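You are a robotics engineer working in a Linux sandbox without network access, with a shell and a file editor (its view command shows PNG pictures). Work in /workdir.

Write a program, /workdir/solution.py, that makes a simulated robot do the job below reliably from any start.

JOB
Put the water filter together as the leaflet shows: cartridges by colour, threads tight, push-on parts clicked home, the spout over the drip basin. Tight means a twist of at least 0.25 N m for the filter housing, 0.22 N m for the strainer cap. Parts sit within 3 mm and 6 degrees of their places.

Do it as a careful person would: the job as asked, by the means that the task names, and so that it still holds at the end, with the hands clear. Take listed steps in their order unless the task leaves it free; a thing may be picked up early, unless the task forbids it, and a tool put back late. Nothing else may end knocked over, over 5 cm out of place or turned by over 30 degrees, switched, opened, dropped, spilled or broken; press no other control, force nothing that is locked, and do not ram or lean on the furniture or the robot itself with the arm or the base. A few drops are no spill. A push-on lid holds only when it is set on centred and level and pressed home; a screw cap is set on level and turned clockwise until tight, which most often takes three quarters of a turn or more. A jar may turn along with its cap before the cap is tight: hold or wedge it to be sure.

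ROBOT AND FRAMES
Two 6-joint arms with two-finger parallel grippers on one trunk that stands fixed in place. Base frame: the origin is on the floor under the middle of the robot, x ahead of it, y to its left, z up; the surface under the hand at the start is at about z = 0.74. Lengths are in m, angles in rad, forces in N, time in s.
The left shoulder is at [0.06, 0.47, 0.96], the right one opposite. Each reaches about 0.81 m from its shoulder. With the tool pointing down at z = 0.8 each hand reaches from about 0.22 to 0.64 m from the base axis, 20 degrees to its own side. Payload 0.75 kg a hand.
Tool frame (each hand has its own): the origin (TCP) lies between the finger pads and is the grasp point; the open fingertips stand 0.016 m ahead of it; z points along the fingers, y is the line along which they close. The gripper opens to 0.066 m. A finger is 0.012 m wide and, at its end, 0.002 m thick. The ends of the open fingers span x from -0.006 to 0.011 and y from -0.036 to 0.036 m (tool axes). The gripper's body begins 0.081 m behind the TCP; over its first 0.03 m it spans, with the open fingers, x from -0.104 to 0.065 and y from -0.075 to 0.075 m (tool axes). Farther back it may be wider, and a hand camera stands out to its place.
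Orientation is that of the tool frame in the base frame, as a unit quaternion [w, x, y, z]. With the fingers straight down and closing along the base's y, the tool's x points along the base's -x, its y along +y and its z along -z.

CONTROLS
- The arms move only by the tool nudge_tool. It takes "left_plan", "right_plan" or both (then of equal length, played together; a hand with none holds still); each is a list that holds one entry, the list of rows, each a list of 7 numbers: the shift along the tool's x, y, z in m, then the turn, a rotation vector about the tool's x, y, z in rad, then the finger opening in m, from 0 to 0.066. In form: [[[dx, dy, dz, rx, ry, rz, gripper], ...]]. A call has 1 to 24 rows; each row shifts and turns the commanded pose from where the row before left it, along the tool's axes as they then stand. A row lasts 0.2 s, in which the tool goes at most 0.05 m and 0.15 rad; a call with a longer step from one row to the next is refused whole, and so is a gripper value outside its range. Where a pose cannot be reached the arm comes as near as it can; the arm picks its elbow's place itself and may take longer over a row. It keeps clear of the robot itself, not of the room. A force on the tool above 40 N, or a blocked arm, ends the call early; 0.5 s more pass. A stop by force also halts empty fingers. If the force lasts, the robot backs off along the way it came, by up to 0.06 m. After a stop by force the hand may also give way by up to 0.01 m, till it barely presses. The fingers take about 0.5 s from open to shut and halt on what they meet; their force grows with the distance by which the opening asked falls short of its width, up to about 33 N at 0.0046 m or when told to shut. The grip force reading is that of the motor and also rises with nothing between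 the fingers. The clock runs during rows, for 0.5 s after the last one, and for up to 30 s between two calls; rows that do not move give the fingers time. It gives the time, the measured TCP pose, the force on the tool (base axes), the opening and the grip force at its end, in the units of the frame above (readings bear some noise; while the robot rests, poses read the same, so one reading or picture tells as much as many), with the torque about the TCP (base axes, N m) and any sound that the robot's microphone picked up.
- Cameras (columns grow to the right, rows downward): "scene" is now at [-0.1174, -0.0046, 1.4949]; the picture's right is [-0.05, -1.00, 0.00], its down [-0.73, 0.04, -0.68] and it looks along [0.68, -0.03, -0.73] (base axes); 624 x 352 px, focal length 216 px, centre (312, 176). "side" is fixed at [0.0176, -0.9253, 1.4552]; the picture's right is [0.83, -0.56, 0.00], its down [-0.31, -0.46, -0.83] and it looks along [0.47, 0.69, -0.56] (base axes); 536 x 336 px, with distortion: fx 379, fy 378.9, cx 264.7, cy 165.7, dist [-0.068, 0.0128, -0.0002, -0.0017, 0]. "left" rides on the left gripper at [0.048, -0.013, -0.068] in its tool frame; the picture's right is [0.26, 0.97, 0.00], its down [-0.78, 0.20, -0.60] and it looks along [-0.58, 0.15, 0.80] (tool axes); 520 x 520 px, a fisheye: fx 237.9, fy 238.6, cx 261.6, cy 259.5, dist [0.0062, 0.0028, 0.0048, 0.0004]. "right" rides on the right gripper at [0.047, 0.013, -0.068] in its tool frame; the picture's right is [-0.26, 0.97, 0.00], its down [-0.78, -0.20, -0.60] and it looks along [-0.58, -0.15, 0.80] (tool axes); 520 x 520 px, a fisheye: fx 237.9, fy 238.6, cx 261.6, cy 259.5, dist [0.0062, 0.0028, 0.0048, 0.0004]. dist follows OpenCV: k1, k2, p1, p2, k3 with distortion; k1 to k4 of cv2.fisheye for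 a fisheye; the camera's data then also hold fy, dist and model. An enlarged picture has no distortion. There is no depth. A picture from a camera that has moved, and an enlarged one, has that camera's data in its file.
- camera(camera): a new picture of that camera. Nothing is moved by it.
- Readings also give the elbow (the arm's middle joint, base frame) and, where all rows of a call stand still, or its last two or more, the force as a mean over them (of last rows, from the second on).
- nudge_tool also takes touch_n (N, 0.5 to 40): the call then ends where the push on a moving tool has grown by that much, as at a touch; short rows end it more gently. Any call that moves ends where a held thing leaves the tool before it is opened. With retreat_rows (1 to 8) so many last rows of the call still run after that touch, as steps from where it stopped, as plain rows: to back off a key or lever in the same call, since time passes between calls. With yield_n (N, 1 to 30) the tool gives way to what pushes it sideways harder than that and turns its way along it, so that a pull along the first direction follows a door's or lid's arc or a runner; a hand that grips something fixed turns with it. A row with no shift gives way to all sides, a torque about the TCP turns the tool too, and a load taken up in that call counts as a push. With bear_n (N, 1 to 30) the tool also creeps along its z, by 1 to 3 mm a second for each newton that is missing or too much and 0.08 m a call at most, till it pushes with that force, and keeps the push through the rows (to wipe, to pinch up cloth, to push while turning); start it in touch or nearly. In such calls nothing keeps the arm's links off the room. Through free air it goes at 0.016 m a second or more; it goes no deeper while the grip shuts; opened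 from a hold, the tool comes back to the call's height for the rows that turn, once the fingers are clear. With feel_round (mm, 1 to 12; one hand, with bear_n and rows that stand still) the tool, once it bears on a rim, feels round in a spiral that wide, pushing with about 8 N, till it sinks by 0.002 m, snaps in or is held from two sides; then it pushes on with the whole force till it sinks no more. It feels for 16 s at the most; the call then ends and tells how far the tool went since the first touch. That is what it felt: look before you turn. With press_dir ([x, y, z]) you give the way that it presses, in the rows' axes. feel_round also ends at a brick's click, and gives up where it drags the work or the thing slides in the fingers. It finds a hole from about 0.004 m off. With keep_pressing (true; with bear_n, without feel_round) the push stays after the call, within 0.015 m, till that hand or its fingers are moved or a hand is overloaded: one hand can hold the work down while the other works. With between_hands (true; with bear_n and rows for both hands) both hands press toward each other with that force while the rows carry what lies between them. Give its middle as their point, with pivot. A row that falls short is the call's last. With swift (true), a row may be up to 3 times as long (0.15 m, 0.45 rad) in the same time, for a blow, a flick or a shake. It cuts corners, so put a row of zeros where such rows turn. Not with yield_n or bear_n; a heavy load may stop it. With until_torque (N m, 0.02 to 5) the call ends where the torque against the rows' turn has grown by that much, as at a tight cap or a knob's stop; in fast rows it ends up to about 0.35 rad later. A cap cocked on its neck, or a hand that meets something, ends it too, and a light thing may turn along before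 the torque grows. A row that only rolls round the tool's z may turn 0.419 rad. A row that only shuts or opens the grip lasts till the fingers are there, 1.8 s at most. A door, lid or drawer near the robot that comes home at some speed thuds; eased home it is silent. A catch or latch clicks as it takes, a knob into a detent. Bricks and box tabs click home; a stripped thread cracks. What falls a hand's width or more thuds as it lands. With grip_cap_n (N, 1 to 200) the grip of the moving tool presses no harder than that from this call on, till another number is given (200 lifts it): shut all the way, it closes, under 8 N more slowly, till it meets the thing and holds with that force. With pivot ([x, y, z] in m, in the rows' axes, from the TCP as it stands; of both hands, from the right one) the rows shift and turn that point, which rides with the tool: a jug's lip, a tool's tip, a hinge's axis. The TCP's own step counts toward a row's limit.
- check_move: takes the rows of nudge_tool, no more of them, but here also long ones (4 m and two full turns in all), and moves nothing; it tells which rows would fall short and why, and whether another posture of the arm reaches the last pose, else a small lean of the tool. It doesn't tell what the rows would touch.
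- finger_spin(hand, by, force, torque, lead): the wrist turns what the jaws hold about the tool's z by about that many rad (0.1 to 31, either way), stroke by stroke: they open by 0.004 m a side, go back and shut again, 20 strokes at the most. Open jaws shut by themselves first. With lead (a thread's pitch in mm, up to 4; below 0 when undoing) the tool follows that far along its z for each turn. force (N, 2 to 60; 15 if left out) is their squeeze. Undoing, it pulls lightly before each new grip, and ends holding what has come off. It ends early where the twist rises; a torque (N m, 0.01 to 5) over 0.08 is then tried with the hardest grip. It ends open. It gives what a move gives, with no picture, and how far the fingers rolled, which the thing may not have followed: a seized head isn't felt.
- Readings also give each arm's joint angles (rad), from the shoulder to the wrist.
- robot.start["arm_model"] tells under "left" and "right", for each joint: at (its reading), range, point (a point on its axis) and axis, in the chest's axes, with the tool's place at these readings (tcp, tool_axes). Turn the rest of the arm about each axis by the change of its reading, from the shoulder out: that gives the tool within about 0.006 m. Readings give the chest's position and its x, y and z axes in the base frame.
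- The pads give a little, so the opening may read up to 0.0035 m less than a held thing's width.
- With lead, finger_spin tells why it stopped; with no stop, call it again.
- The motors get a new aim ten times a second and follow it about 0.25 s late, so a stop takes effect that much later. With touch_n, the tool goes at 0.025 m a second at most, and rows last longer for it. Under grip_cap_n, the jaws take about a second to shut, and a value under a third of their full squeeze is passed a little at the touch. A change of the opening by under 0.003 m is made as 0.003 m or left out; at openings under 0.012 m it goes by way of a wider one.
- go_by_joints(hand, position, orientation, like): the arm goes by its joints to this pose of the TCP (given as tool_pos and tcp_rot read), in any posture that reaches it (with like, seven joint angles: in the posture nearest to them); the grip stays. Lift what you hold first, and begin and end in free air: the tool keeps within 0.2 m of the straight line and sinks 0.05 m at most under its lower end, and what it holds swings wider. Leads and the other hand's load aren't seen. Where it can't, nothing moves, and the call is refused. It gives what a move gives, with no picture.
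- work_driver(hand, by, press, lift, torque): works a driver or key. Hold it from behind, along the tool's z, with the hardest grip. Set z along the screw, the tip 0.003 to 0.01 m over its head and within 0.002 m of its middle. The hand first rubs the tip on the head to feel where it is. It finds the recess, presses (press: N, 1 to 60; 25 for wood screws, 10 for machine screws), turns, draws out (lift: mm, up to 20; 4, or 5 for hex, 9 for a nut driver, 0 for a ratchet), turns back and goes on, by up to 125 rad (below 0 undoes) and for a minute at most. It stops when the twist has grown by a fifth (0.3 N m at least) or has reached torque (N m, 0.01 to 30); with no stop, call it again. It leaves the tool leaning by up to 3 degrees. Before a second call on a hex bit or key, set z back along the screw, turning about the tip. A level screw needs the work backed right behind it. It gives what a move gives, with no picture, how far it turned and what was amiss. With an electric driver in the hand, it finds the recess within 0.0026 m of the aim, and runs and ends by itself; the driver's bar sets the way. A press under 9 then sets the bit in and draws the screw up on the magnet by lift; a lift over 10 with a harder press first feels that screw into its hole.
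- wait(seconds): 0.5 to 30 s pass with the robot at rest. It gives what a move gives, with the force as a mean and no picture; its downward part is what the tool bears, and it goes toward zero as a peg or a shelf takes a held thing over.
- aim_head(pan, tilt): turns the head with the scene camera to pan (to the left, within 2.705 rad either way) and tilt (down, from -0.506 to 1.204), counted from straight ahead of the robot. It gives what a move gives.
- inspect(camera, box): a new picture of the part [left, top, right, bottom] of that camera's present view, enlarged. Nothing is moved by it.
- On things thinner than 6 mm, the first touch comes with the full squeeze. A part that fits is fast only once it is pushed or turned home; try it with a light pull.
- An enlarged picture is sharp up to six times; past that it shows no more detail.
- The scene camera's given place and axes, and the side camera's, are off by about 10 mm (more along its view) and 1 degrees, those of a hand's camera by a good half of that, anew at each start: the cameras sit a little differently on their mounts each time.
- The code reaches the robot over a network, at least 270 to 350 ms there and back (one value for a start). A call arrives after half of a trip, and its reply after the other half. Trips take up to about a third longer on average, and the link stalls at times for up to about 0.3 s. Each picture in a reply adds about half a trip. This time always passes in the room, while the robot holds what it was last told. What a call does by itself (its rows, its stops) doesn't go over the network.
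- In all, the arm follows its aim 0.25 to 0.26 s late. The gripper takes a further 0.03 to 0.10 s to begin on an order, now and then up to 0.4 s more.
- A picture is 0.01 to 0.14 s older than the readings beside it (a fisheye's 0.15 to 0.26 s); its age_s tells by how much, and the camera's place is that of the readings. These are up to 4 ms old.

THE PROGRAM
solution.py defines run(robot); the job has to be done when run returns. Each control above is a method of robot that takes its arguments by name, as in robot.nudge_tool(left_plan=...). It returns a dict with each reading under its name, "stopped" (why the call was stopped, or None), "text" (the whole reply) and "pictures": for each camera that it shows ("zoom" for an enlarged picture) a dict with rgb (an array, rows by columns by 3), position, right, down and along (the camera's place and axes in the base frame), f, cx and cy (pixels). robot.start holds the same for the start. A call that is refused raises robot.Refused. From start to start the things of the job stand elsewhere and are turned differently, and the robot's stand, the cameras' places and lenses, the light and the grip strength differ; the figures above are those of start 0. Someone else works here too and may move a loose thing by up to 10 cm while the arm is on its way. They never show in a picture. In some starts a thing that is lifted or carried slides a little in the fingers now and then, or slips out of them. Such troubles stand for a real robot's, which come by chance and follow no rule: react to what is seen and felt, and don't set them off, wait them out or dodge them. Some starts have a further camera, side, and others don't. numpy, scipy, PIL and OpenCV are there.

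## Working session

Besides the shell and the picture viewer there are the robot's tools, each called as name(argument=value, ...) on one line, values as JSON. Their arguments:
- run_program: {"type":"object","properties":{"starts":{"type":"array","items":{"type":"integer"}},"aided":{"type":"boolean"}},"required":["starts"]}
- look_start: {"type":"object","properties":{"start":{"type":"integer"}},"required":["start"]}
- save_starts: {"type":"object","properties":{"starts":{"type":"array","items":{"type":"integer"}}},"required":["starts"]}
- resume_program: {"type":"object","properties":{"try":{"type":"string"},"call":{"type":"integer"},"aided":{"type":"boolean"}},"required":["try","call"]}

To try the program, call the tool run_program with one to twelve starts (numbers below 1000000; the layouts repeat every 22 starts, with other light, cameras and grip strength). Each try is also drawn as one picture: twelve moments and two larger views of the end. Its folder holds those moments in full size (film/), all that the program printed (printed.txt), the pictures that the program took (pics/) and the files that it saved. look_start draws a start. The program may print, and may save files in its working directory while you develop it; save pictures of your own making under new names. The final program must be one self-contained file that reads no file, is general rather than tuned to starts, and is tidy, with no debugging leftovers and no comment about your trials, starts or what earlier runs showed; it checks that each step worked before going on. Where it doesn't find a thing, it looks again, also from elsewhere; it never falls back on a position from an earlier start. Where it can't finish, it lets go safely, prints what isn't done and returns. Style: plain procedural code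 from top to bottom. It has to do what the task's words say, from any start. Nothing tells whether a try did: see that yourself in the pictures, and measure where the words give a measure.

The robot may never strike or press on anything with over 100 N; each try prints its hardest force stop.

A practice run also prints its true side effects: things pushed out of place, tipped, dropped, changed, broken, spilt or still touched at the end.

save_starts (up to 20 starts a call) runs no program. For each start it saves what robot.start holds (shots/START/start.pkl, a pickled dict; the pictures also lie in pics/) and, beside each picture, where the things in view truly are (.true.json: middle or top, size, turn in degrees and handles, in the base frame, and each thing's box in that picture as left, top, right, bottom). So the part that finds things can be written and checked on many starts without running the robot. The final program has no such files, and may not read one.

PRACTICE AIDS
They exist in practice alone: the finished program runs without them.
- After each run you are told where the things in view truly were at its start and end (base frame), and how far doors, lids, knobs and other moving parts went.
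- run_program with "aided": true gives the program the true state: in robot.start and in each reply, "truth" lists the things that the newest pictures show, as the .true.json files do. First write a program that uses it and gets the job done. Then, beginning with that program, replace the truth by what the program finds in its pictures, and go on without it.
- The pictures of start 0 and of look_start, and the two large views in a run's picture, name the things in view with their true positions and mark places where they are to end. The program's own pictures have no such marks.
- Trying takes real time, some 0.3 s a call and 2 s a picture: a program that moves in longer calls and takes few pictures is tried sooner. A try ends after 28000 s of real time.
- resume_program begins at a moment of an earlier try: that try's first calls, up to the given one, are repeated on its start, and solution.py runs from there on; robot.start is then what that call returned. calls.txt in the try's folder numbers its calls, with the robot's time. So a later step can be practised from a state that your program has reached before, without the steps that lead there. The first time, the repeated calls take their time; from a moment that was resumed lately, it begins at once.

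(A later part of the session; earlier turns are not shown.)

```bash
cd /workdir; cat src/i_handling.py src/ia_freeing.py src/k_run.py
```

```text
# ---------------------------------------------------------------- seeing what the hand works on


def hidden_by(hand, view, *left_out):
    """All that a hand's picture shows besides some parts: the table, the other things and the fingers."""
    return TABLE + surroundings(*left_out) + moved(view["tool"], fingers(ARMS[hand]["gap"]))


def fit_part(views, kind, T, others, spread, reach):
    motion, share, count, _ = fit(views, moved(T, SHAPES[kind]), others, T[:3, 3], np.diag(spread), reach)
    return motion @ T, share * min(count / 30, 1)


def look_at(robot, hand, kind, T):
    """An enlarged picture of a part at T, or of its lower end if it is tall."""
    points = apply(T, surface_points(kind))
    return look_closely(robot, hand, points[points[:, 2] < points[:, 2].min() + 0.09])


def locate_stand(hand, view, stand):
    """Finds exactly where a stand is, and with it what rests on it."""
    load, stand["last"] = [part for part in ROOM["parts"] if part["T"] is not None and rests_on(stand, part)], stand["T"]
    score, T = find_part(view, stand, hidden_by(hand, view, stand, *load), 0.13)
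    if score > CONVINCING:
        for thing in (stand, *load):
            thing["T"] = T @ inv(stand["last"]) @ thing["T"]


def lose(part, T):
    """Notes that a part has to be looked for again, since it couldn't be seen or got at where it was thought to be."""
    part.update(T=None, last=part["T"], level=False, missed=part["missed"] + [T])


def locate(robot, hand, part):
    """Finds exactly where a part rests, from where the hand is. False if it is not about where it was expected."""
    kind, expected, stand = part["kind"], part["T"], stand_of(part["kind"])
    view = classify(balanced(look(robot, hand)))
    if rests_on(stand, part):
        locate_stand(hand, view, stand)
    part["last"] = part["T"]
    others = hidden_by(hand, view, part)
    score, T = find_part(view, part, others, 0.13)
    if score < CONVINCING:
        lose(part, expected)
        return False
    tilt = 0.03 if kind == "spout" or not part["level"] else 0.01
    part["T"] = fit_part([view, look_at(robot, hand, kind, T)], kind, T, others, [0.002, 0.002, 0.001, tilt, tilt, 0.05], 12)[0]
    part["missed"] = []
    closest = min(np.linalg.norm(turn_vector(part["T"][:3, :3] @ rot_z(spin) @ expected[:3, :3].T)) for spin in spins(kind))
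    return np.linalg.norm((part["T"] - expected)[:3, 3]) < 0.025 and closest < 15 * DEG


def fit_held(views, kind, T, others):
    """Where a held part is: about at T, unless the pictures show that it has slid or tipped. None if they don't show it."""
    at, solids = views[0]["tool"], SHAPES[kind]
    pinch = apply(at, [FINGER_X, 0, 0.008])
    pads = apply(at, [(FINGER_X + x, 0, z) for x in (-0.005, 0, 0.005) for z in (-0.008, -0.002, 0.004, 0.01, 0.015)])

    def laid(guess, spread, reach):
        freedom = np.diag(spread) @ np.kron(np.eye(2), at[:3, :3].T)
        motion, share, count, _ = fit(views, moved(guess, solids), others, pinch, freedom, reach)
        share *= distance_to(moved(motion @ guess, solids), pads).min() < 0.001
        return (share - 0.2) * count ** 0.75, share * min(count / 60, 1), motion @ guess

    firm, guesses = laid(T, [0.001, 0.0005, 0.001, 0.003, 0.01, 0.008], 10), [T]
    if firm[1] < 0.6:
        ways = [turned_about(pinch, turn(angle * DEG * at[:3, 1])) @ T for angle in range(-54, 55, 6)]
        places = grid_of(np.arange(-0.012, 0.013, 0.002), np.arange(-0.006, 0.031, 0.002)) @ at[:3, [0, 2, 1]].T
        places = places[distance_to(moved(T, solids), pads - places[:, None]).min(1) < 0.002]
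        guesses += [T for _, T in search(unexplained(classify(balanced(views[0])), others), solids, ways, places, np.inf)[:5]]
        guesses += [T @ pose(along * UP) for along in np.arange(-0.024, 0.013, 0.006) if kind == "spout"]
    slid = max([laid(guess, [0.004, 0.0007, 0.004, 0.03, 0.12, 0.05], 32) for guess in guesses], key=lambda option: option[0])
    _, share, T = slid if slid[0] > firm[0] and slid[1] > 1.1 * firm[1] + 0.02 else firm
    return T if share > 0.3 else None


def see_grip(hand, views):
    """Notes how the held part lies in the fingers. A ring that is squashed out of shape is taken to lie as it was gripped."""
    arm, at = ARMS[hand], views[0]["tool"]
    if arm["holds"]["kind"] != "ring" or arm["gap"] > 0.05:
        T = fit_held(views, arm["holds"]["kind"], at @ arm["grip"], hidden_by(hand, views[0]))
        arm["grip"] = arm["grip"] if T is None else inv(at) @ T


def see_base(hand, views):
    """The base's pose as this hand sees it from where it is, or as noted if it is hidden. Notes where the base has slid to."""
    arm, at = ARMS[hand], views[0]["tool"]
    around = TABLE + moved(at, fingers(arm["gap"]))
    around += [solid for part in ROOM["parts"] if part["T"] is not None and not part["on"]
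               for solid in moved(held_pose(hand) if part is arm["holds"] else part["T"], SHAPES[part["kind"]])]
    load = [solid for part in ROOM["parts"] if part["on"] for solid in moved(inv(ROOM["base"]), shape_of(part))]
    best = (0.4, ROOM["base"])
    for within in (0, 0.03, 0.13):
        start = seek_base(classify(balanced(views[0])), around, within) if within else ROOM["base"]
        if start is not None:
            freedom = np.diag([0.003, 0.003, 0.002, 0.006, 0.006, 0.012])
            motion, share, count, _ = fit(views, moved(start, BASE), around + moved(start, load), at[:3, 3], freedom, 16)
            best = max(best, (share * min(count / 40, 1), motion @ start), key=lambda option: option[0])
        if best[0] > 0.55:
            break
    shift_base(best[1])
    return best[1]


def as_if_exact(views, base):
    """The views with their cameras moved so that the base, which they show at this pose, lies where it is noted."""
    return [dict(view, T=ROOM["base"] @ inv(base) @ view["T"], tool=ROOM["base"] @ inv(base) @ view["tool"]) for view in views]


# ---------------------------------------------------------------- taking parts and setting them down

SQUEEZE, TOUCH = dict(ring=8, gauze=12), 4


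def held_pose(hand):
    return tool(hand) @ ARMS[hand]["grip"]


def above_table(at):
    """The tool's pose, raised if its fingertips would touch the table."""
    corners = apply(at, [(FINGER_X + x, y, FINGER_END) for x in (-0.006, 0.006) for y in (-0.03, 0.03)])
    return shifted(at, max(TABLE_TOP + 0.0003 - corners[:, 2].min(), 0) * UP)


def approach(robot, hand, at, width):
    """Brings the open fingers from their backed-off pose round a part."""
    ARMS[hand]["opening"] = opening_for(width)
    slide(robot, hand, at @ pose([0, 0, -0.035]))
    slide(robot, hand, at, stride=0.008)
    trim(robot, hand, at, np.array([0, 0, 0.01]))


def back_off(robot, hand):
    slide(robot, hand, tool(hand) @ pose([0, 0, -BACK_OFF]))


def still_held(robot, hand):
    """Whether the fingers hold the part where they should, as their opening shows. If not they open, and it counts as lost."""
    arm = ARMS[hand]
    if arm["holds"] is not None and (arm["slipped"] or not 0.36 * arm["width"] < arm["gap"] < arm["width"] + 0.007):
        T, part = held_pose(hand), arm["holds"]
        part.update(T=None, last=shifted(on_table(part["kind"], T[:3, :3]), T[:3, 3] * [1, 1, 0]), level=False, on=False)
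        arm["holds"] = None
        set_opening(robot, hand, WIDE_OPEN, grip_cap_n=200)
    return arm["holds"] is not None


def take(robot, hand, part, at, width):
    """Grips a part with the tool at a pose, corrected by a look from near by, and lifts it."""
    arm = ARMS[hand]
    grip, expected = inv(at) @ part["T"], part["T"]
    arm["opening"] = WIDE_OPEN
    travel(robot, hand, angles_for(hand, at @ pose([0, 0, -BACK_OFF])))
    if not locate(robot, hand, part):
        return False
    if len(spins(part["kind"])) > 4:
        part["T"] = pose(part["T"][:3, 3], turn_onto(expected[:3, 2], part["T"][:3, 2]) @ expected[:3, :3])
    else:
        part["T"] = min(part["T"] @ pose(R=rot_z(spins(part["kind"]))), key=lambda T: np.linalg.norm(difference(T, expected)[3:]))
    at = above_table(part["T"] @ inv(grip))
    if np.isinf(strain(angles_for(hand, at), True)):
        return False
    approach(robot, hand, at, width)
    if part["kind"] == "ring" and not rests_on(stand_of("ring"), part):
        push(robot, hand, np.array([FINGER_X, 0, FINGER_END]), TOUCH)
    set_opening(robot, hand, 0, grip_cap_n=SQUEEZE.get(part["kind"], 200))
    missed = difference(inv(tool(hand)) @ at, np.eye(4)) * [1, 0, 1, 0, 1, 0]
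    arm.update(holds=part, grip=twist(missed, np.zeros(3)) @ inv(at) @ part["T"], width=width, taken_at=tool(hand), slipped=False)
    if not still_held(robot, hand):
        back_off(robot, hand)
        return False
    slide(robot, hand, shifted(tool(hand), lift_for(part) * UP), stride=0.008)
    return still_held(robot, hand)


def let_go(robot, hand):
    """Opens the fingers and backs off the way they came."""
    arm = ARMS[hand]
    ease(robot, hand)
    arm["holds"]["T"] = held_pose(hand)
    set_opening(robot, hand, opening_for(arm["width"]), grip_cap_n=200)
    arm["holds"] = None
    back_off(robot, hand)


def best_pose(hand, places, rise):
    """Of some places, each with a cost, the pose for the held part that suits the arm best; None if none will do."""
    arm = ARMS[hand]
    poses = [(T @ pose(R=rot_z(spin)), extra) for T, extra in places for spin in spins(arm["holds"]["kind"])]
    for lenient in (False, True) if poses else ():
        tools = np.array([T for T, _ in poses]) @ inv(arm["grip"])
        cost = tool_costs(hand, tools, arm["width"], surroundings(), rise, lenient) + [extra for _, extra in poses]
        if np.isfinite(cost.min()):
            return poses[cost.argmin()][0]
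    return None


def carry(robot, hand, places, rise):
    """Carries the held part to over the best of some places. Returns its pose there, None if that can't be done."""
    T = best_pose(hand, places, rise)
    if T is not None:
        travel(robot, hand, angles_for(hand, shifted(T, rise * UP) @ inv(ARMS[hand]["grip"])))
    return T if still_held(robot, hand) else None


def height_over(hand, T):
    return (held_pose(hand) - T)[2, 3]


def touch_down(robot, hand, T):
    """Lowers the held part step by step till it rests on something, which should be when it is at T."""
    slide(robot, hand, shifted(tool(hand), -0.008 * UP), stride=0.004)
    asked = height_over(hand, T)
    while asked > -0.004 and height_over(hand, T) - asked < 0.006 and still_held(robot, hand):
        step = min(asked + 0.0045, 0.007)
        glide(robot, hand, -step * UP)
        asked -= step


def put_down(robot, hand, place=None):
    """Sets the held part down: at this place or, if it has slid so that this won't do, at any free one or where it was taken."""
    arm = ARMS[hand]
    part, T = arm["holds"], None
    for _ in range(3):
        T = None if place is None else carry(robot, hand, [(place, 0)], LIFT)
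        for lying in (False, True):
            if T is None and still_held(robot, hand):
                T = carry(robot, hand, [(free, 0) for free in resting_places(part["kind"], lying, surroundings())], LIFT)
        before, place = arm["grip"], T
        if T is None:
            break
        see_grip(hand, [look(robot, hand)])
        if (abs(difference(arm["grip"], before)) < np.repeat([0.006, 3 * DEG], 3)).all():
            break
    if T is None and still_held(robot, hand):
        T = arm["taken_at"] @ arm["grip"]
        travel(robot, hand, angles_for(hand, shifted(arm["taken_at"], LIFT * UP)))
    if still_held(robot, hand):
        touch_down(robot, hand, T)
    if still_held(robot, hand):
        let_go(robot, hand)
        part.update(T=shifted(T, (part["T"] - T)[:3, 3] * [1, 1, 0]), level=True)
# ---------------------------------------------------------------- getting at parts that can't be gripped where they are

DRAWING_FORCE = 5


def least_cost(part, solids):
    """What the easiest grip on a part costs among these solids."""
    return take_costs(part, solids)[0].min()


def shift_part(robot, part, coming=()):
    """Moves a part to a free place where it can be taken even when more solids have come. False if there is no way to."""
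    kind, solids = part["kind"], surroundings(part)
    here, tools = take_costs(part, solids)
    places = places_for(part, [*solids, *coming]) if np.isfinite(here).any() else []
    cost = np.array([here + [grip_costs(hand, kind, T, [*solids, *coming], np.isfinite(here).any(0))[0] for hand in SIDE] for T in places])
    if not np.isfinite(cost).any():
        return False
    place, side, grip = np.unravel_index(cost.argmin(), cost.shape)
    if take(robot, list(SIDE)[side], part, tools[side, grip], grips(kind)[1][grip]):
        put_down(robot, list(SIDE)[side], places[place])
    return True


def make_room(robot, part, others):
    """Moves aside one of these other parts that bars the grip which would be the easiest on a part without them. False if none does."""
    cost, tools = take_costs(part, surroundings(part, *others))
    side, grip = np.unravel_index(cost.argmin(), cost.shape)
    hand, at, width = list(SIDE)[side], tools[side, grip], grips(part["kind"])[1][grip]
    kept_free = [cyl(0.11, TABLE_TOP, TABLE_TOP + 0.02, "unknown", apply(at, -0.08 * UP)[:2])]
    return np.isfinite(cost.min()) and any(shift_part(robot, other, kept_free) for other in others
                                           if np.isinf(tool_costs(hand, at[None], width, shape_of(other), LIFT)[0]))


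def touching(place):
    """The tool's poses in which the lowest corner of its fingertips is at a place, and that corner for each."""
    azimuth, lean = np.reshape(np.meshgrid(np.arange(-90, 91, 7.5) * DEG, np.arange(0, 68, 7.5) * DEG), (2, -1))
    corners = np.array([FINGER_X, 0, FINGER_END]) + np.minimum(lean / (12 * DEG), 1)[:, None] * [0.0055, 0, 0]
    return pose(place, leaning(azimuth, lean)) @ pose(-corners), corners


def stands_tall(part):
    return part["kind"] != "spout" and np.ptp(apply(part["T"], surface_points(part["kind"]))[:, 2]) > 0.07


def plan_drawing(part, solids):
    """How to draw a part to where it can be gripped, or nearer: the hand, the tool's pose, the pinch's width (0: pressed on), the shift."""
    points = apply(part["T"], surface_points(part["kind"]))
    middle, top = points.mean(0), points[:, 2].max()
    if stands_tall(part) or np.ptp(points, axis=0).max() < 0.045:
        width, places = 0.048, [[*middle[:2], max(middle[2] - 0.003, top - 0.016)]]
    else:
        width, places = 0, [[*apply(part["T"], z * UP)[:2], top] for z in (-0.03, 0, 0.03)]
    tools, best = np.vstack([touching(place)[0] for place in places]), (np.inf, None)
    for hand in SIDE:
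        here, outward = tool_costs(hand, tools, width, solids, 0.02, True), (part["T"][:3, 3] - shoulder(hand)) * [1, 1, 0]
        for shift in rot_z(np.arange(0, 360, 20) * DEG)[..., 0] * 0.04 if np.isfinite(here.min()) else ():
            if clearance(shifted(part["T"], np.outer([0.5, 1], shift)), part_balls(part["kind"]), solids, -1).min() > 0.004:
                cost = here + tool_costs(hand, shifted(tools, shift), width, solids, 0.02, True)
                gain = -shift @ unit(outward) * (np.linalg.norm(outward) > 0.62)
                then = min(least_cost(dict(part, T=shifted(part["T"], shift)), solids), 15 if gain > 0.02 else np.inf)
                best = min(best, (0.2 * cost.min() + then - 200 * gain, (hand, tools[cost.argmin()], width, shift)), key=lambda way: way[0])
    return best[1]


def draw(robot, part):
    """Draws a part along the table: pinched if it is small or stands, else under the fingertips. False if there is no way to."""
    plan, expected = plan_drawing(part, surroundings(part)), part["T"]
    if plan is None:
        return False
    hand, at, width, shift = plan
    ARMS[hand]["opening"] = WIDE_OPEN
    travel(robot, hand, within_reach(hand, at @ pose([0, 0, -BACK_OFF])))
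    if locate(robot, hand, part):
        at = shifted(at, (part["T"] - expected)[:3, 3])
        approach(robot, hand, shifted(at, 0.005 * UP * (not width)), width)
        if width:
            set_opening(robot, hand, 0, grip_cap_n=200)
        raised = shifted(at, 0.006 * UP * stands_tall(part))
        across = straight_line(raised, shifted(raised, shift), 0.004)
        path = angles_for(hand, np.array([at, raised, raised, *across, shifted(at, shift), shifted(at, shift)]))
        path = path + SOFTNESS * torques_for(hand, np.array([FINGER_X, 0, FINGER_END]), 0 if width else DRAWING_FORCE)
        follow(robot, hand, path, free=False)
        set_opening(robot, hand, opening_for(width))
        slide(robot, hand, shifted(tool(hand), 0.025 * UP), stride=0.006)
        ARMS[hand]["opening"] = WIDE_OPEN
        back_off(robot, hand)
        part["T"] = shifted(part["T"], 0.6 * shift)
        locate(robot, hand, part)
    return True


def free_up(robot, part):
    """Makes one move towards being able to grip a part; False if there is none. The spout can't stand, so it is the last to be moved."""
    others = [other for other in loose_parts() if other is not part and other["T"] is not None]
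    return (make_room(robot, part, [other for other in others if other["kind"] != "spout"]) or draw(robot, part)
            or make_room(robot, part, others))


def barred(part, coming):
    """Whether a part can't be gripped as it is, or solids that are to come would make that much harder; other loose parts aside."""
    solids = surroundings(*loose_parts())
    now = least_cost(part, solids)
    return np.isinf(now) or least_cost(part, solids + coming) > max(10, now + 3)


def clear_the_way(robot, steps):
    """Moves to the front of the table those parts that the cartridges and housings, once they are on, would bar the way to."""
    if any(part["T"] is None for part in loose_parts()):
        survey(robot)
    for part in [part for part in loose_parts() if part["kind"] != "spout"]:
        its_turn = max(k for k, step in enumerate(steps) if step[0] == part["kind"])
        coming = [solid for kind, place, height, _, _ in steps[:its_turn] if height > 0.05
                  for solid in moved(ROOM["base"] @ pose([*place, height]), SHAPES[kind])]
        for _ in range(6 if coming else 0):
            if part["T"] is None and not find_again(robot, part) or not barred(part, coming):
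                break
            if not (shift_part(robot, part, coming) or free_up(robot, part)):
                break
# ---------------------------------------------------------------- the job


def set_task(part, step):
    """Notes where on the base a part is to go. The grid's place goes by the basin, which has play in its frame."""
    kind, place, height, yaw, sink = step
    part.update(seat=pose([*place, height], rot_z(yaw * DEG)), sink=sink, clicks=HEARD["clicks"])
    if kind == "grid":
        basin = inv(ROOM["base"]) @ next(other["T"] for other in ROOM["parts"] if other["kind"] == "basin")
        play = np.clip(basin[:2, 3] - place, -0.0007, 0.0007)
        part["seat"] = pose([*(place + play), height], rot_z(np.clip(wrap(heading(basin[:3, 0]), np.pi / 2), -1.5 * DEG, 1.5 * DEG)))
    return part


def easiest_part(robot, step):
    """Of the loose parts that will do for a step, the one that is the easiest to bring."""
    parts = [set_task(part, step) for part in loose_parts(step[0])]
    seen = [part for part in parts if part["T"] is not None]
    if len(seen) < 2:
        return (seen + parts)[0]
    plans = [plan_grip(part) for part in seen]
    return seen[np.argmin([np.inf if plan is None else plan[4] for plan in plans])]


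def get_ready(robot):
    """Parks the arms, finds the base and the parts, and learns how the arms really stand."""
    meet_arms(robot)
    for hand, arm in ARMS.items():
        follow(robot, hand, joint_line(hand, arm["angles"], rest_angles(hand)), rest=0)
        settle_aim(robot, hand, rest_angles(hand))
    if not (find_base(robot) or find_base(robot)):
        return False
    ROOM["parts"] = [dict(kind=kind, T=None, last=None, on=False, level=True, missed=[])
                     for kind in (*FIXTURES, *[step[0] for step in ORDER])]
    survey(robot)
    for hand in ARMS:
        learnt = learn_arm(robot, hand) or learn_arm(robot, hand)
        park(robot, hand)
        if not learnt:
            return False
    return True


def finish_up(robot):
    """Sets down what a hand still holds and takes both hands clear."""
    for hand, arm in ARMS.items():
        if arm["holds"] is not None:
            put_down(robot, hand)
        park(robot, hand)


def work_through(robot, steps):
    """Does the steps in their order and strikes each off once it is done. Stops at one that can't be done."""
    while steps:
        if steps[0] in (ORDER[3], ORDER[6]):
            clear_the_way(robot, steps)
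        if not mount_part(robot, easiest_part(robot, steps[0])):
            return
        steps.pop(0)


def undone_steps(robot):
    """The basin and the grid only lie in their places, so they are looked for once more. Returns the steps to do again."""
    parts = [part for part in ROOM["parts"] if part["kind"] in ("basin", "grid")]
    for part in parts:
        part["on"] = False
    survey(robot)
    for part in parts:
        part["on"] = np.linalg.norm((part["T"] - seat_of(part))[:3, 3]) < 0.008
    return [step for step in ORDER if loose_parts(step[0])]


def run(robot):
    steps = list(ORDER)
    if get_ready(robot):
        try:
            work_through(robot, steps)
            if not steps:
                steps = undone_steps(robot)
                work_through(robot, steps)
        except robot.Refused as refusal:
            print("The robot refused a call:", refusal)
        finish_up(robot)
    if steps:
        print("Not done:", ", ".join(step[0] for step in steps))
```

```bash
cd /workdir; cat src/j_mounting.py
```

```text
# ---------------------------------------------------------------- putting a held part on its seat

# The joints stick and have play, so a part comes to its seat from one side only, in two long steps, and with the elbow at rest.
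RUN_UP, ELBOW_SLACK = np.array([0.001, 0.003]), (-0.009, 0.002)
HOVER = 0.014
TRIAL_OFFSETS = 0.0008 * np.array([(0, 0), (1, 0), (-1, 0), (0, 0), (0, 1), (0, -1), (2, 0), (-2, 0), (1, 1), (-1, -1), (1, -1), (-1, 1),
                                   (0, 0), (3, 0), (-3, 0), (0, 2), (0, -2), (2, 1), (-2, -1), (2, -1), (-2, 1)])
PRESS_FORCES = (20, 28, 33, 33)


def level_axes(hand, T):
    """The level directions at T in towards a hand's shoulder and across."""
    inward = unit((shoulder(hand) - T[:3, 3]) * [1, 1, 0])
    return np.array([inward, np.cross(UP, inward)])


def foot_of(kind):
    return surface_points(kind)[:, 2].min() * UP


def still_to_go(hand, T):
    """How far the foot of the held part is from its place at T: inwards, across and down."""
    foot = foot_of(ARMS[hand]["holds"]["kind"])
    return np.vstack([level_axes(hand, T), -UP]) @ (apply(T, foot) - apply(held_pose(hand), foot))


def sinking(hand):
    """How the held part's foot, and how the commanded pose, shift with the aims of the three big joints while the elbow sticks."""
    arm = ARMS[hand]
    T, points, _ = chain(hand, arm["angles"])
    foot = apply(T, apply(arm["grip"], foot_of(arm["holds"]["kind"])))
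    at_wrist, at_foot = [jacobian(hand, arm["angles"], point)[:3, :3] for point in (points[3], foot)]
    return at_wrist - at_foot * [0, 0, 1], at_wrist


def line_up(robot, hand, seat, seen, height, run_up):
    """Holds the part this high over its seat, with or without the run-up to it, going by pictures that show both.

    Returns the seat as the hand sees it, or None if the part is gone or has slid so that it can't be put on.
    """
    arm = ARMS[hand]
    part, axes = arm["holds"], level_axes(hand, seen)
    rise = 0.005 if part["kind"] == "ring" else 0.014
    for attempt in range(4):
        shifts = sinking(hand)[1][:, 1:]
        by_shoulder, by_elbow = np.clip(axes[0] @ shifts / -shifts[2], -1, 1)
        short_by = run_up * (RUN_UP + [by_shoulder * (height - part["sink"]), 0])
        ready = shifted(seen, height * UP - short_by @ axes) @ inv(arm["grip"])
        above = shifted(ready, rise * UP - run_up * np.array([rise * (by_shoulder + by_elbow) / 2, RUN_UP[1]]) @ axes)
        if height_over(hand, seen) < height - 0.004:
            slide(robot, hand, shifted(tool(hand), (above - tool(hand))[2, 3] * UP), stride=0.005)
        held_back = not (still_held(robot, hand) and slide(robot, hand, above, ready, stride=0.004))
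        if not still_held(robot, hand) or held_back and attempt == 3:
            return None
        views = [look(robot, hand), look_at(robot, hand, part["kind"], held_pose(hand))]
        see_grip(hand, views)
        seen = see_base(hand, views) @ seat
        if np.isinf(tool_costs(hand, seen[None] @ inv(arm["grip"]), arm["width"], surroundings(), height, True)[0]):
            return None
        to_go, askew = still_to_go(hand, seen) - [*short_by, height], difference(seen, held_pose(hand))[3:] / DEG
        square = np.hypot(*askew[:2]) < 1.5 and (abs(askew[2]) < 0.7 or len(spins(part["kind"])) != 4)
        if square and (abs(to_go) < ([0.0016, 0.003, 0.005] if run_up else [0.003, 0.003, 0.006])).all():
            break
    return seen


def lower(robot, hand, T):
    """Lowers the held part past the rim of its seat at T and, unless it is stopped there, right down. Returns how high it stays."""
    rim, axes, slack = ARMS[hand]["holds"]["sink"], np.vstack([level_axes(hand, T), -UP]), 0
    for last in (False, True):
        moves, commands = sinking(hand)
        moves, to_go = axes @ moves, still_to_go(hand, T) - [0, 0, rim]
        step = np.linalg.solve(moves, to_go)
        step[0] *= not last or step[0] * ARMS[hand]["way"][0] > 0.001
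        step[2] = np.clip(step[2] * (1 + 0.5 * last) + slack, *ELBOW_SLACK) - slack
        step[1] += ((to_go[2] + 0.006 if last else to_go[2] / 2) - moves[2] @ step) / moves[2, 1]
        slack += step[2]
        glide(robot, hand, commands @ step)
        if not still_held(robot, hand):
            return np.inf
    if 0.001 < still_to_go(hand, T)[2] < rim - 0.0025:
        glide(robot, hand, -(still_to_go(hand, T)[2] + 0.004) * UP)
    if not still_held(robot, hand):
        return np.inf
    to_go = still_to_go(hand, T)
    return to_go[2] if np.hypot(*to_go[:2]) < 0.006 else rim


def put_on(robot, hand, seen):
    """Brings the held part down on its seat; where it meets the rim it is raised and tried again. False if it has to be regripped."""
    arm = ARMS[hand]
    part, seat = arm["holds"], inv(ROOM["base"]) @ seen
    hover = part["sink"] + HOVER * (0.6 if part["kind"] == "ring" else 1)
    if part["kind"] in HEADROOM:
        seen = line_up(robot, hand, seat, seen, headroom(part), False)
        if seen is None or not slide(robot, hand, shifted(seen, (hover + 0.008) * UP) @ inv(arm["grip"]), stride=0.006):
            return False
    axes = level_axes(hand, seen) @ ROOM["base"][:3, :3]
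    for offset in TRIAL_OFFSETS:
        seen = line_up(robot, hand, shifted(seat, offset @ axes), seen, hover, True)
        if seen is None:
            return False
        height = lower(robot, hand, seen)
        if 0.003 < height < part["sink"] - 0.006 and part["kind"] != "ring":
            push(robot, hand, apply(arm["grip"], np.zeros(3)), 12)
            height = min(height_over(hand, seen), 0.002)
        if not still_held(robot, hand) or height_over(hand, seen) > part["sink"] + 0.008:
            return False
        if height < (0.009 if part["kind"] == "ring" else 0.003):
            let_go(robot, hand)
            return True
    return False


def clicked(part):
    return part["kind"] in CLICKED and HEARD["clicks"] > part["clicks"]


def seated(robot, hand, part):
    """Looks whether a part that was let go rests on its seat, however it is turned about its axis, and notes where it is."""
    kind, released = part["kind"], inv(ROOM["base"]) @ part["T"]
    part.update(T=ROOM["base"] @ pose(part["seat"][:3, 3], levelled(released)[:3, :3]), on=True)
    views = [look(robot, hand), look_at(robot, hand, kind, part["T"])]
    views = as_if_exact(views, see_base(hand, views))
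    others, released = hidden_by(hand, views[0], part), ROOM["base"] @ released
    lean = 0.03 if part["sink"] > 0.01 and kind != "ring" else 0.003
    home, share = fit_part(views, kind, part["T"], others, [0.0007, 0.0007, 0.001, lean, lean, 0.1], 12)
    loose, other = max([fit_part(views, kind, T, others, [0.004, 0.004, 0.004, 0.12, 0.12, 0.1], 32) for T in (part["T"], released)],
                       key=lambda result: result[1])
    off = apply(loose, foot_of(kind)) - apply(part["T"], foot_of(kind))
    astray = (np.hypot(*off[:2]) > 0.003 or off[2] > np.clip(0.4 * part["sink"], 0.0018, 0.003)
              or np.arccos(loose[2, 2]) > 3 * DEG + 2 * lean)
    shown = share > 0.33 and colour_match(classify(balanced(views[0])), moved(home, SHAPES[kind]), others)[1] > 0.08
    if clicked(part) or shown and not (astray and other > 1.15 * share + 0.02):
        part.update(T=home, level=True)
        return True
    part.update(T=loose if other > 0.4 else None, last=loose, level=False, on=False)
    return False


# ---------------------------------------------------------------- turning and pressing parts home

STROKE_STEP, SWIVEL_SQUEEZE = 8 * DEG, 12


def widest_swing(part, angle):
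    """The hand, the grip's width and the tool's poses in the base's frame for the longest swing, of up to angle, about a part's axis."""
    tools, widths, uses = grips(part["kind"])
    solids, best = surroundings(part), (0, None)
    round_part = len(spins(part["kind"])) > 4
    steps = int(abs(angle) / STROKE_STEP - 0.01) + 1
    turns = np.arange(steps + 1 + 45 * round_part) * angle / steps
    for hand, width in itertools.product(SIDE, np.unique(widths[uses == TURNING])):
        swings = levelled(part["T"]) @ pose(R=rot_z(turns)) @ tools[(uses == TURNING) & (widths == width)][:, None]
        cost = tool_costs(hand, swings.reshape(-1, 4, 4), WIDE_OPEN if round_part else width, solids, 0.01).reshape(swings.shape[:2])
        fine = (np.maximum(cost[:, 1:], cost[:, :-1]) < 8) & (abs(np.diff(angles_for(hand, swings), axis=1)).max(2) < 0.45)
        for first in range(len(turns) - steps):
            lengths = np.cumprod(fine[:, first:first + steps], 1).sum(1)
            for k in np.flatnonzero(lengths):
                worth = lengths[k] / (1 + 0.1 * cost[k, first:first + lengths[k] + 1].mean())
                if worth > best[0]:
                    best = (worth, (hand, width, inv(ROOM["base"]) @ swings[k, first:first + lengths[k] + 1]))
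    return best[1]


def reach_for(robot, hand, at):
    """Goes to where a tool pose, given in the base's frame, is backed off. Returns the base as the hand sees it there."""
    ARMS[hand]["opening"] = WIDE_OPEN
    travel(robot, hand, angles_for(hand, ROOM["base"] @ at @ pose([0, 0, -BACK_OFF])))
    return see_base(hand, [look(robot, hand)])


def stroke(robot, hand, axis, height, steps, twist_wanted):
    """Turns the gripped part clockwise about an upright axis, till the twist stops it. Returns how far, and whether it did.

    The tool is aimed a little below the height at which it came, so that the part stays on its thread. The base is loose
    and gives way to every stroke, so each one also draws it a little back to where it first stood.
    """
    start = shifted(tool(hand), (min(height - tool(hand)[2, 3], 0) - 0.003) * UP)
    drift = np.clip(0.4 * (ROOM["home"] - ROOM["base"])[:3, 3], -0.003, 0.003)
    poses = [shifted(turned_about(axis, rot_z(-k * STROKE_STEP)) @ start, drift * k / steps) for k in range(1, steps + 1)]
    path = angles_for(hand, np.array(poses))
    reply = follow(robot, hand, path[np.cumprod(~np.isnan(path).any(1)) > 0], rest=0, free=False, until_torque=twist_wanted)
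    return -difference(tool(hand), start)[5], "torque" in str(reply["stopped"]) or ARMS[hand]["wrench"][5] > twist_wanted + 0.14


def screw_tight(robot, part):
    """Turns a seated part clockwise, stroke by stroke, till it is right down and two strokes in a row end against the twist.

    A part that is right down and still turns freely has missed its thread; it then counts as not put on.
    """
    pitch, depth, twist_wanted = THREADS[part["kind"]]
    plan = widest_swing(part, -144 * DEG)
    if plan is None:
        return False
    hand, width, swing = plan
    arm, steps, sunk, turned, ever_stopped = ARMS[hand], len(swing) - 1, 0.0, 0.0, False
    for share in (1, 0.85, 0.85, 0.85):
        base, stops = reach_for(robot, hand, swing[0]), 0
        approach(robot, hand, shifted(base @ swing[0], -min(sunk, 0.7 * depth) * UP), WIDE_OPEN)
        for _ in range(int((1.3 * depth - sunk) / pitch * 2 * np.pi / STROKE_STEP / steps) + 2):
            height = tool(hand)[2, 3]
            set_opening(robot, hand, 0, grip_cap_n=200)
            if abs(arm["gap"] - width) > 0.008:
                break
            angle, stopped = stroke(robot, hand, (base @ part["seat"])[:3, 3], height, steps, share * twist_wanted)
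            turned, stops, ever_stopped = turned + angle, stops + 1 if stopped else 0, ever_stopped or stopped
            sunk = min(sunk + angle / (2 * np.pi) * pitch, depth)
            part["T"], arm["opening"] = shifted(seat_of(part), -sunk * UP), WIDE_OPEN
            ease(robot, hand)
            if stops == 2:
                break
            base = see_base(hand, [look(robot, hand)])
            reached = int(np.clip(angle / STROKE_STEP, 0, steps))
            follow(robot, hand, angles_for(hand, shifted(base @ swing[reached::-1], -min(sunk, 0.7 * depth) * UP)))
        set_opening(robot, hand, WIDE_OPEN)
        back_off(robot, hand)
        sunk = screwed_down(robot, hand, part)
        if sunk > 0.6 * depth and stops == 2:
            return True
        if sunk > 0.6 * depth and not ever_stopped and turned / (2 * np.pi) * pitch > 1.9 * depth:
            part["on"] = False
            break
    return False


def screwed_down(robot, hand, part):
    """How far a threaded part is seen to have sunk from where it was put on."""
    views = [look(robot, hand), look_at(robot, hand, part["kind"], part["T"])]
    views = as_if_exact(views, see_base(hand, views))
    others, spread = hidden_by(hand, views[0], part), [0.0005, 0.0005, 0.002, 0.003, 0.003, 0.01]
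    part["T"] = max([fit_part(views, part["kind"], shifted(seat_of(part), -share * THREADS[part["kind"]][1] * UP), others, spread, 16)
                     for share in (0, 0.5, 1)], key=lambda result: result[1])[0]
    return (seat_of(part) - part["T"])[2, 3]


def turn_left(part):
    """How far a seated part still has to turn about its axis."""
    return wrap(heading(seat_of(part)[:3, 0]) - heading(part["T"][:3, 0]))


def swivel(robot, part):
    """Turns a seated spout or elbow till it points the way that the leaflet shows."""
    for attempt in range(7):
        plan = widest_swing(part, turn_left(part)) if abs(turn_left(part)) > (3 + 0.3 * attempt) * DEG else None
        if plan is None:
            break
        hand, width, swing = plan
        grip = inv(ROOM["base"] @ swing[0]) @ levelled(part["T"])
        swing = reach_for(robot, hand, swing[0]) @ swing
        approach(robot, hand, swing[0], width)
        set_opening(robot, hand, 0, grip_cap_n=SWIVEL_SQUEEZE)
        ARMS[hand].update(holds=part, grip=grip, width=width, slipped=False)
        if still_held(robot, hand):
            follow(robot, hand, angles_for(hand, swing[1:]), rest=2, free=False)
        if not still_held(robot, hand):
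            back_off(robot, hand)
            return False
        let_go(robot, hand)
        if not seated(robot, hand, part):
            return False
    return abs(turn_left(part)) < 5 * DEG


def pressing_pose(part):
    """The hand, the tool's pose in the base's frame and its point with which a part is best pressed: on its top or the spout's collar."""
    top = 0.032 if part["kind"] == "spout" else surface_points(part["kind"])[:, 2].max()
    tools, points = touching(apply(part["T"], top * UP))
    width = 0.01 if part["kind"] == "spout" else -0.012
    solids = surroundings(part) + shape_of(part)[6:] * (part["kind"] == "spout")
    cost = np.array([tool_costs(hand, tools, width, solids, 0.01) + 4 * angles_for(hand, tools)[:, 3] ** 2 for hand in SIDE])
    side, k = np.unravel_index(np.nanargmin(cost), cost.shape)
    return (list(SIDE)[side], inv(ROOM["base"]) @ tools[k], points[k]) if np.isfinite(cost[side, k]) else None


def press_home(robot, part):
    """Presses a seated part, harder each time, till it is heard to click."""
    plan = pressing_pose(part)
    if plan is None or clicked(part):
        return clicked(part)
    hand, at, point = plan
    at = reach_for(robot, hand, at) @ at
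    if part["kind"] == "spout":
        approach(robot, hand, shifted(at, 0.003 * UP), 0.01)
        set_opening(robot, hand, 0, grip_cap_n=200)
    else:
        ARMS[hand]["opening"] = 0
        slide(robot, hand, shifted(at, 0.012 * UP))
        trim(robot, hand, shifted(at, 0.005 * UP), point, (0.0015, 0.002, 3 * DEG))
        glide(robot, hand, (at - tool(hand))[2, 3] * UP - 0.003 * UP)
    for force in PRESS_FORCES:
        push(robot, hand, point, force)
        if clicked(part):
            break
    if part["kind"] == "spout":
        set_opening(robot, hand, opening_for(0.01))
    else:
        slide(robot, hand, shifted(tool(hand), 0.012 * UP), stride=0.006)
    back_off(robot, hand)
    return clicked(part)


# ---------------------------------------------------------------- one part, from the table to its place

PATIENCE = 9000


def look_over(robot, part):
    """Brings the nearer hand to where its camera has a good view of a part's seat, as near as there is room. Returns that hand."""
    top = apply(seat_of(part), surface_points(part["kind"])[:, 2].max() * UP)
    hand = min(SIDE, key=lambda side: np.linalg.norm(shoulder(side) - top))
    ARMS[hand]["opening"] = WIDE_OPEN
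    postures = np.array([within_reach(hand, pose(top, leaning(heading(top - shoulder(hand)), lean * DEG)) @ pose([0, 0, -back]))
                         for back in (0.08, 0.12, 0.16) for lean in (20, 45)])
    travel(robot, hand, postures[np.minimum(way_clearance(hand, postures, surroundings()), 0.015).argmax()])
    return hand


def bring(robot, part):
    """Takes a part, regrips it on the table where that is needed, and puts it on its seat. True once it is seen to be there."""
    for _ in range(20):
        if HEARD["clock"] > PATIENCE or part["T"] is None and not find_again(robot, part):
            return False
        off = (part["T"] - seat_of(part))[:3, 3]
        if np.linalg.norm(off) < 0.012 and off[2] > -0.0035 and upright(part["T"]):
            if seated(robot, look_over(robot, part), part):
                return True
            if part["T"] is None:
                continue
        plan = plan_grip(part)
        if plan is None:
            if not free_up(robot, part):
                lose(part, part["T"])
            continue
        hand, at, width, place, _ = plan
        if not take(robot, hand, part, at, width):
            ROOM["failed"].append(at)
            continue
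        if place is None:
            seat = carry(robot, hand, seatings(part), headroom(part))
            if seat is not None and put_on(robot, hand, seat) and seated(robot, hand, part):
                return True
            if seat is not None and still_held(robot, hand):
                ROOM["failed"].append(seat @ inv(ARMS[hand]["grip"]))
                slide(robot, hand, shifted(tool(hand), max(headroom(part) - height_over(hand, seat), 0) * UP), stride=0.008)
        if still_held(robot, hand):
            put_down(robot, hand, place)
    return False


def mount_part(robot, part):
    """Does one step of the leaflet and checks it. Where a part doesn't screw down, swivel or click, the step is done again."""
    kind, ROOM["failed"] = part["kind"], []
    for _ in range(5):
        if not bring(robot, part):
            return False
        if kind in THREADS:
            tight = screw_tight(robot, part)
            if tight or part["on"]:
                return tight
        elif (len(spins(kind)) > 1 or swivel(robot, part)) and (kind not in CLICKED or press_home(robot, part)):
            return True
    return False
```

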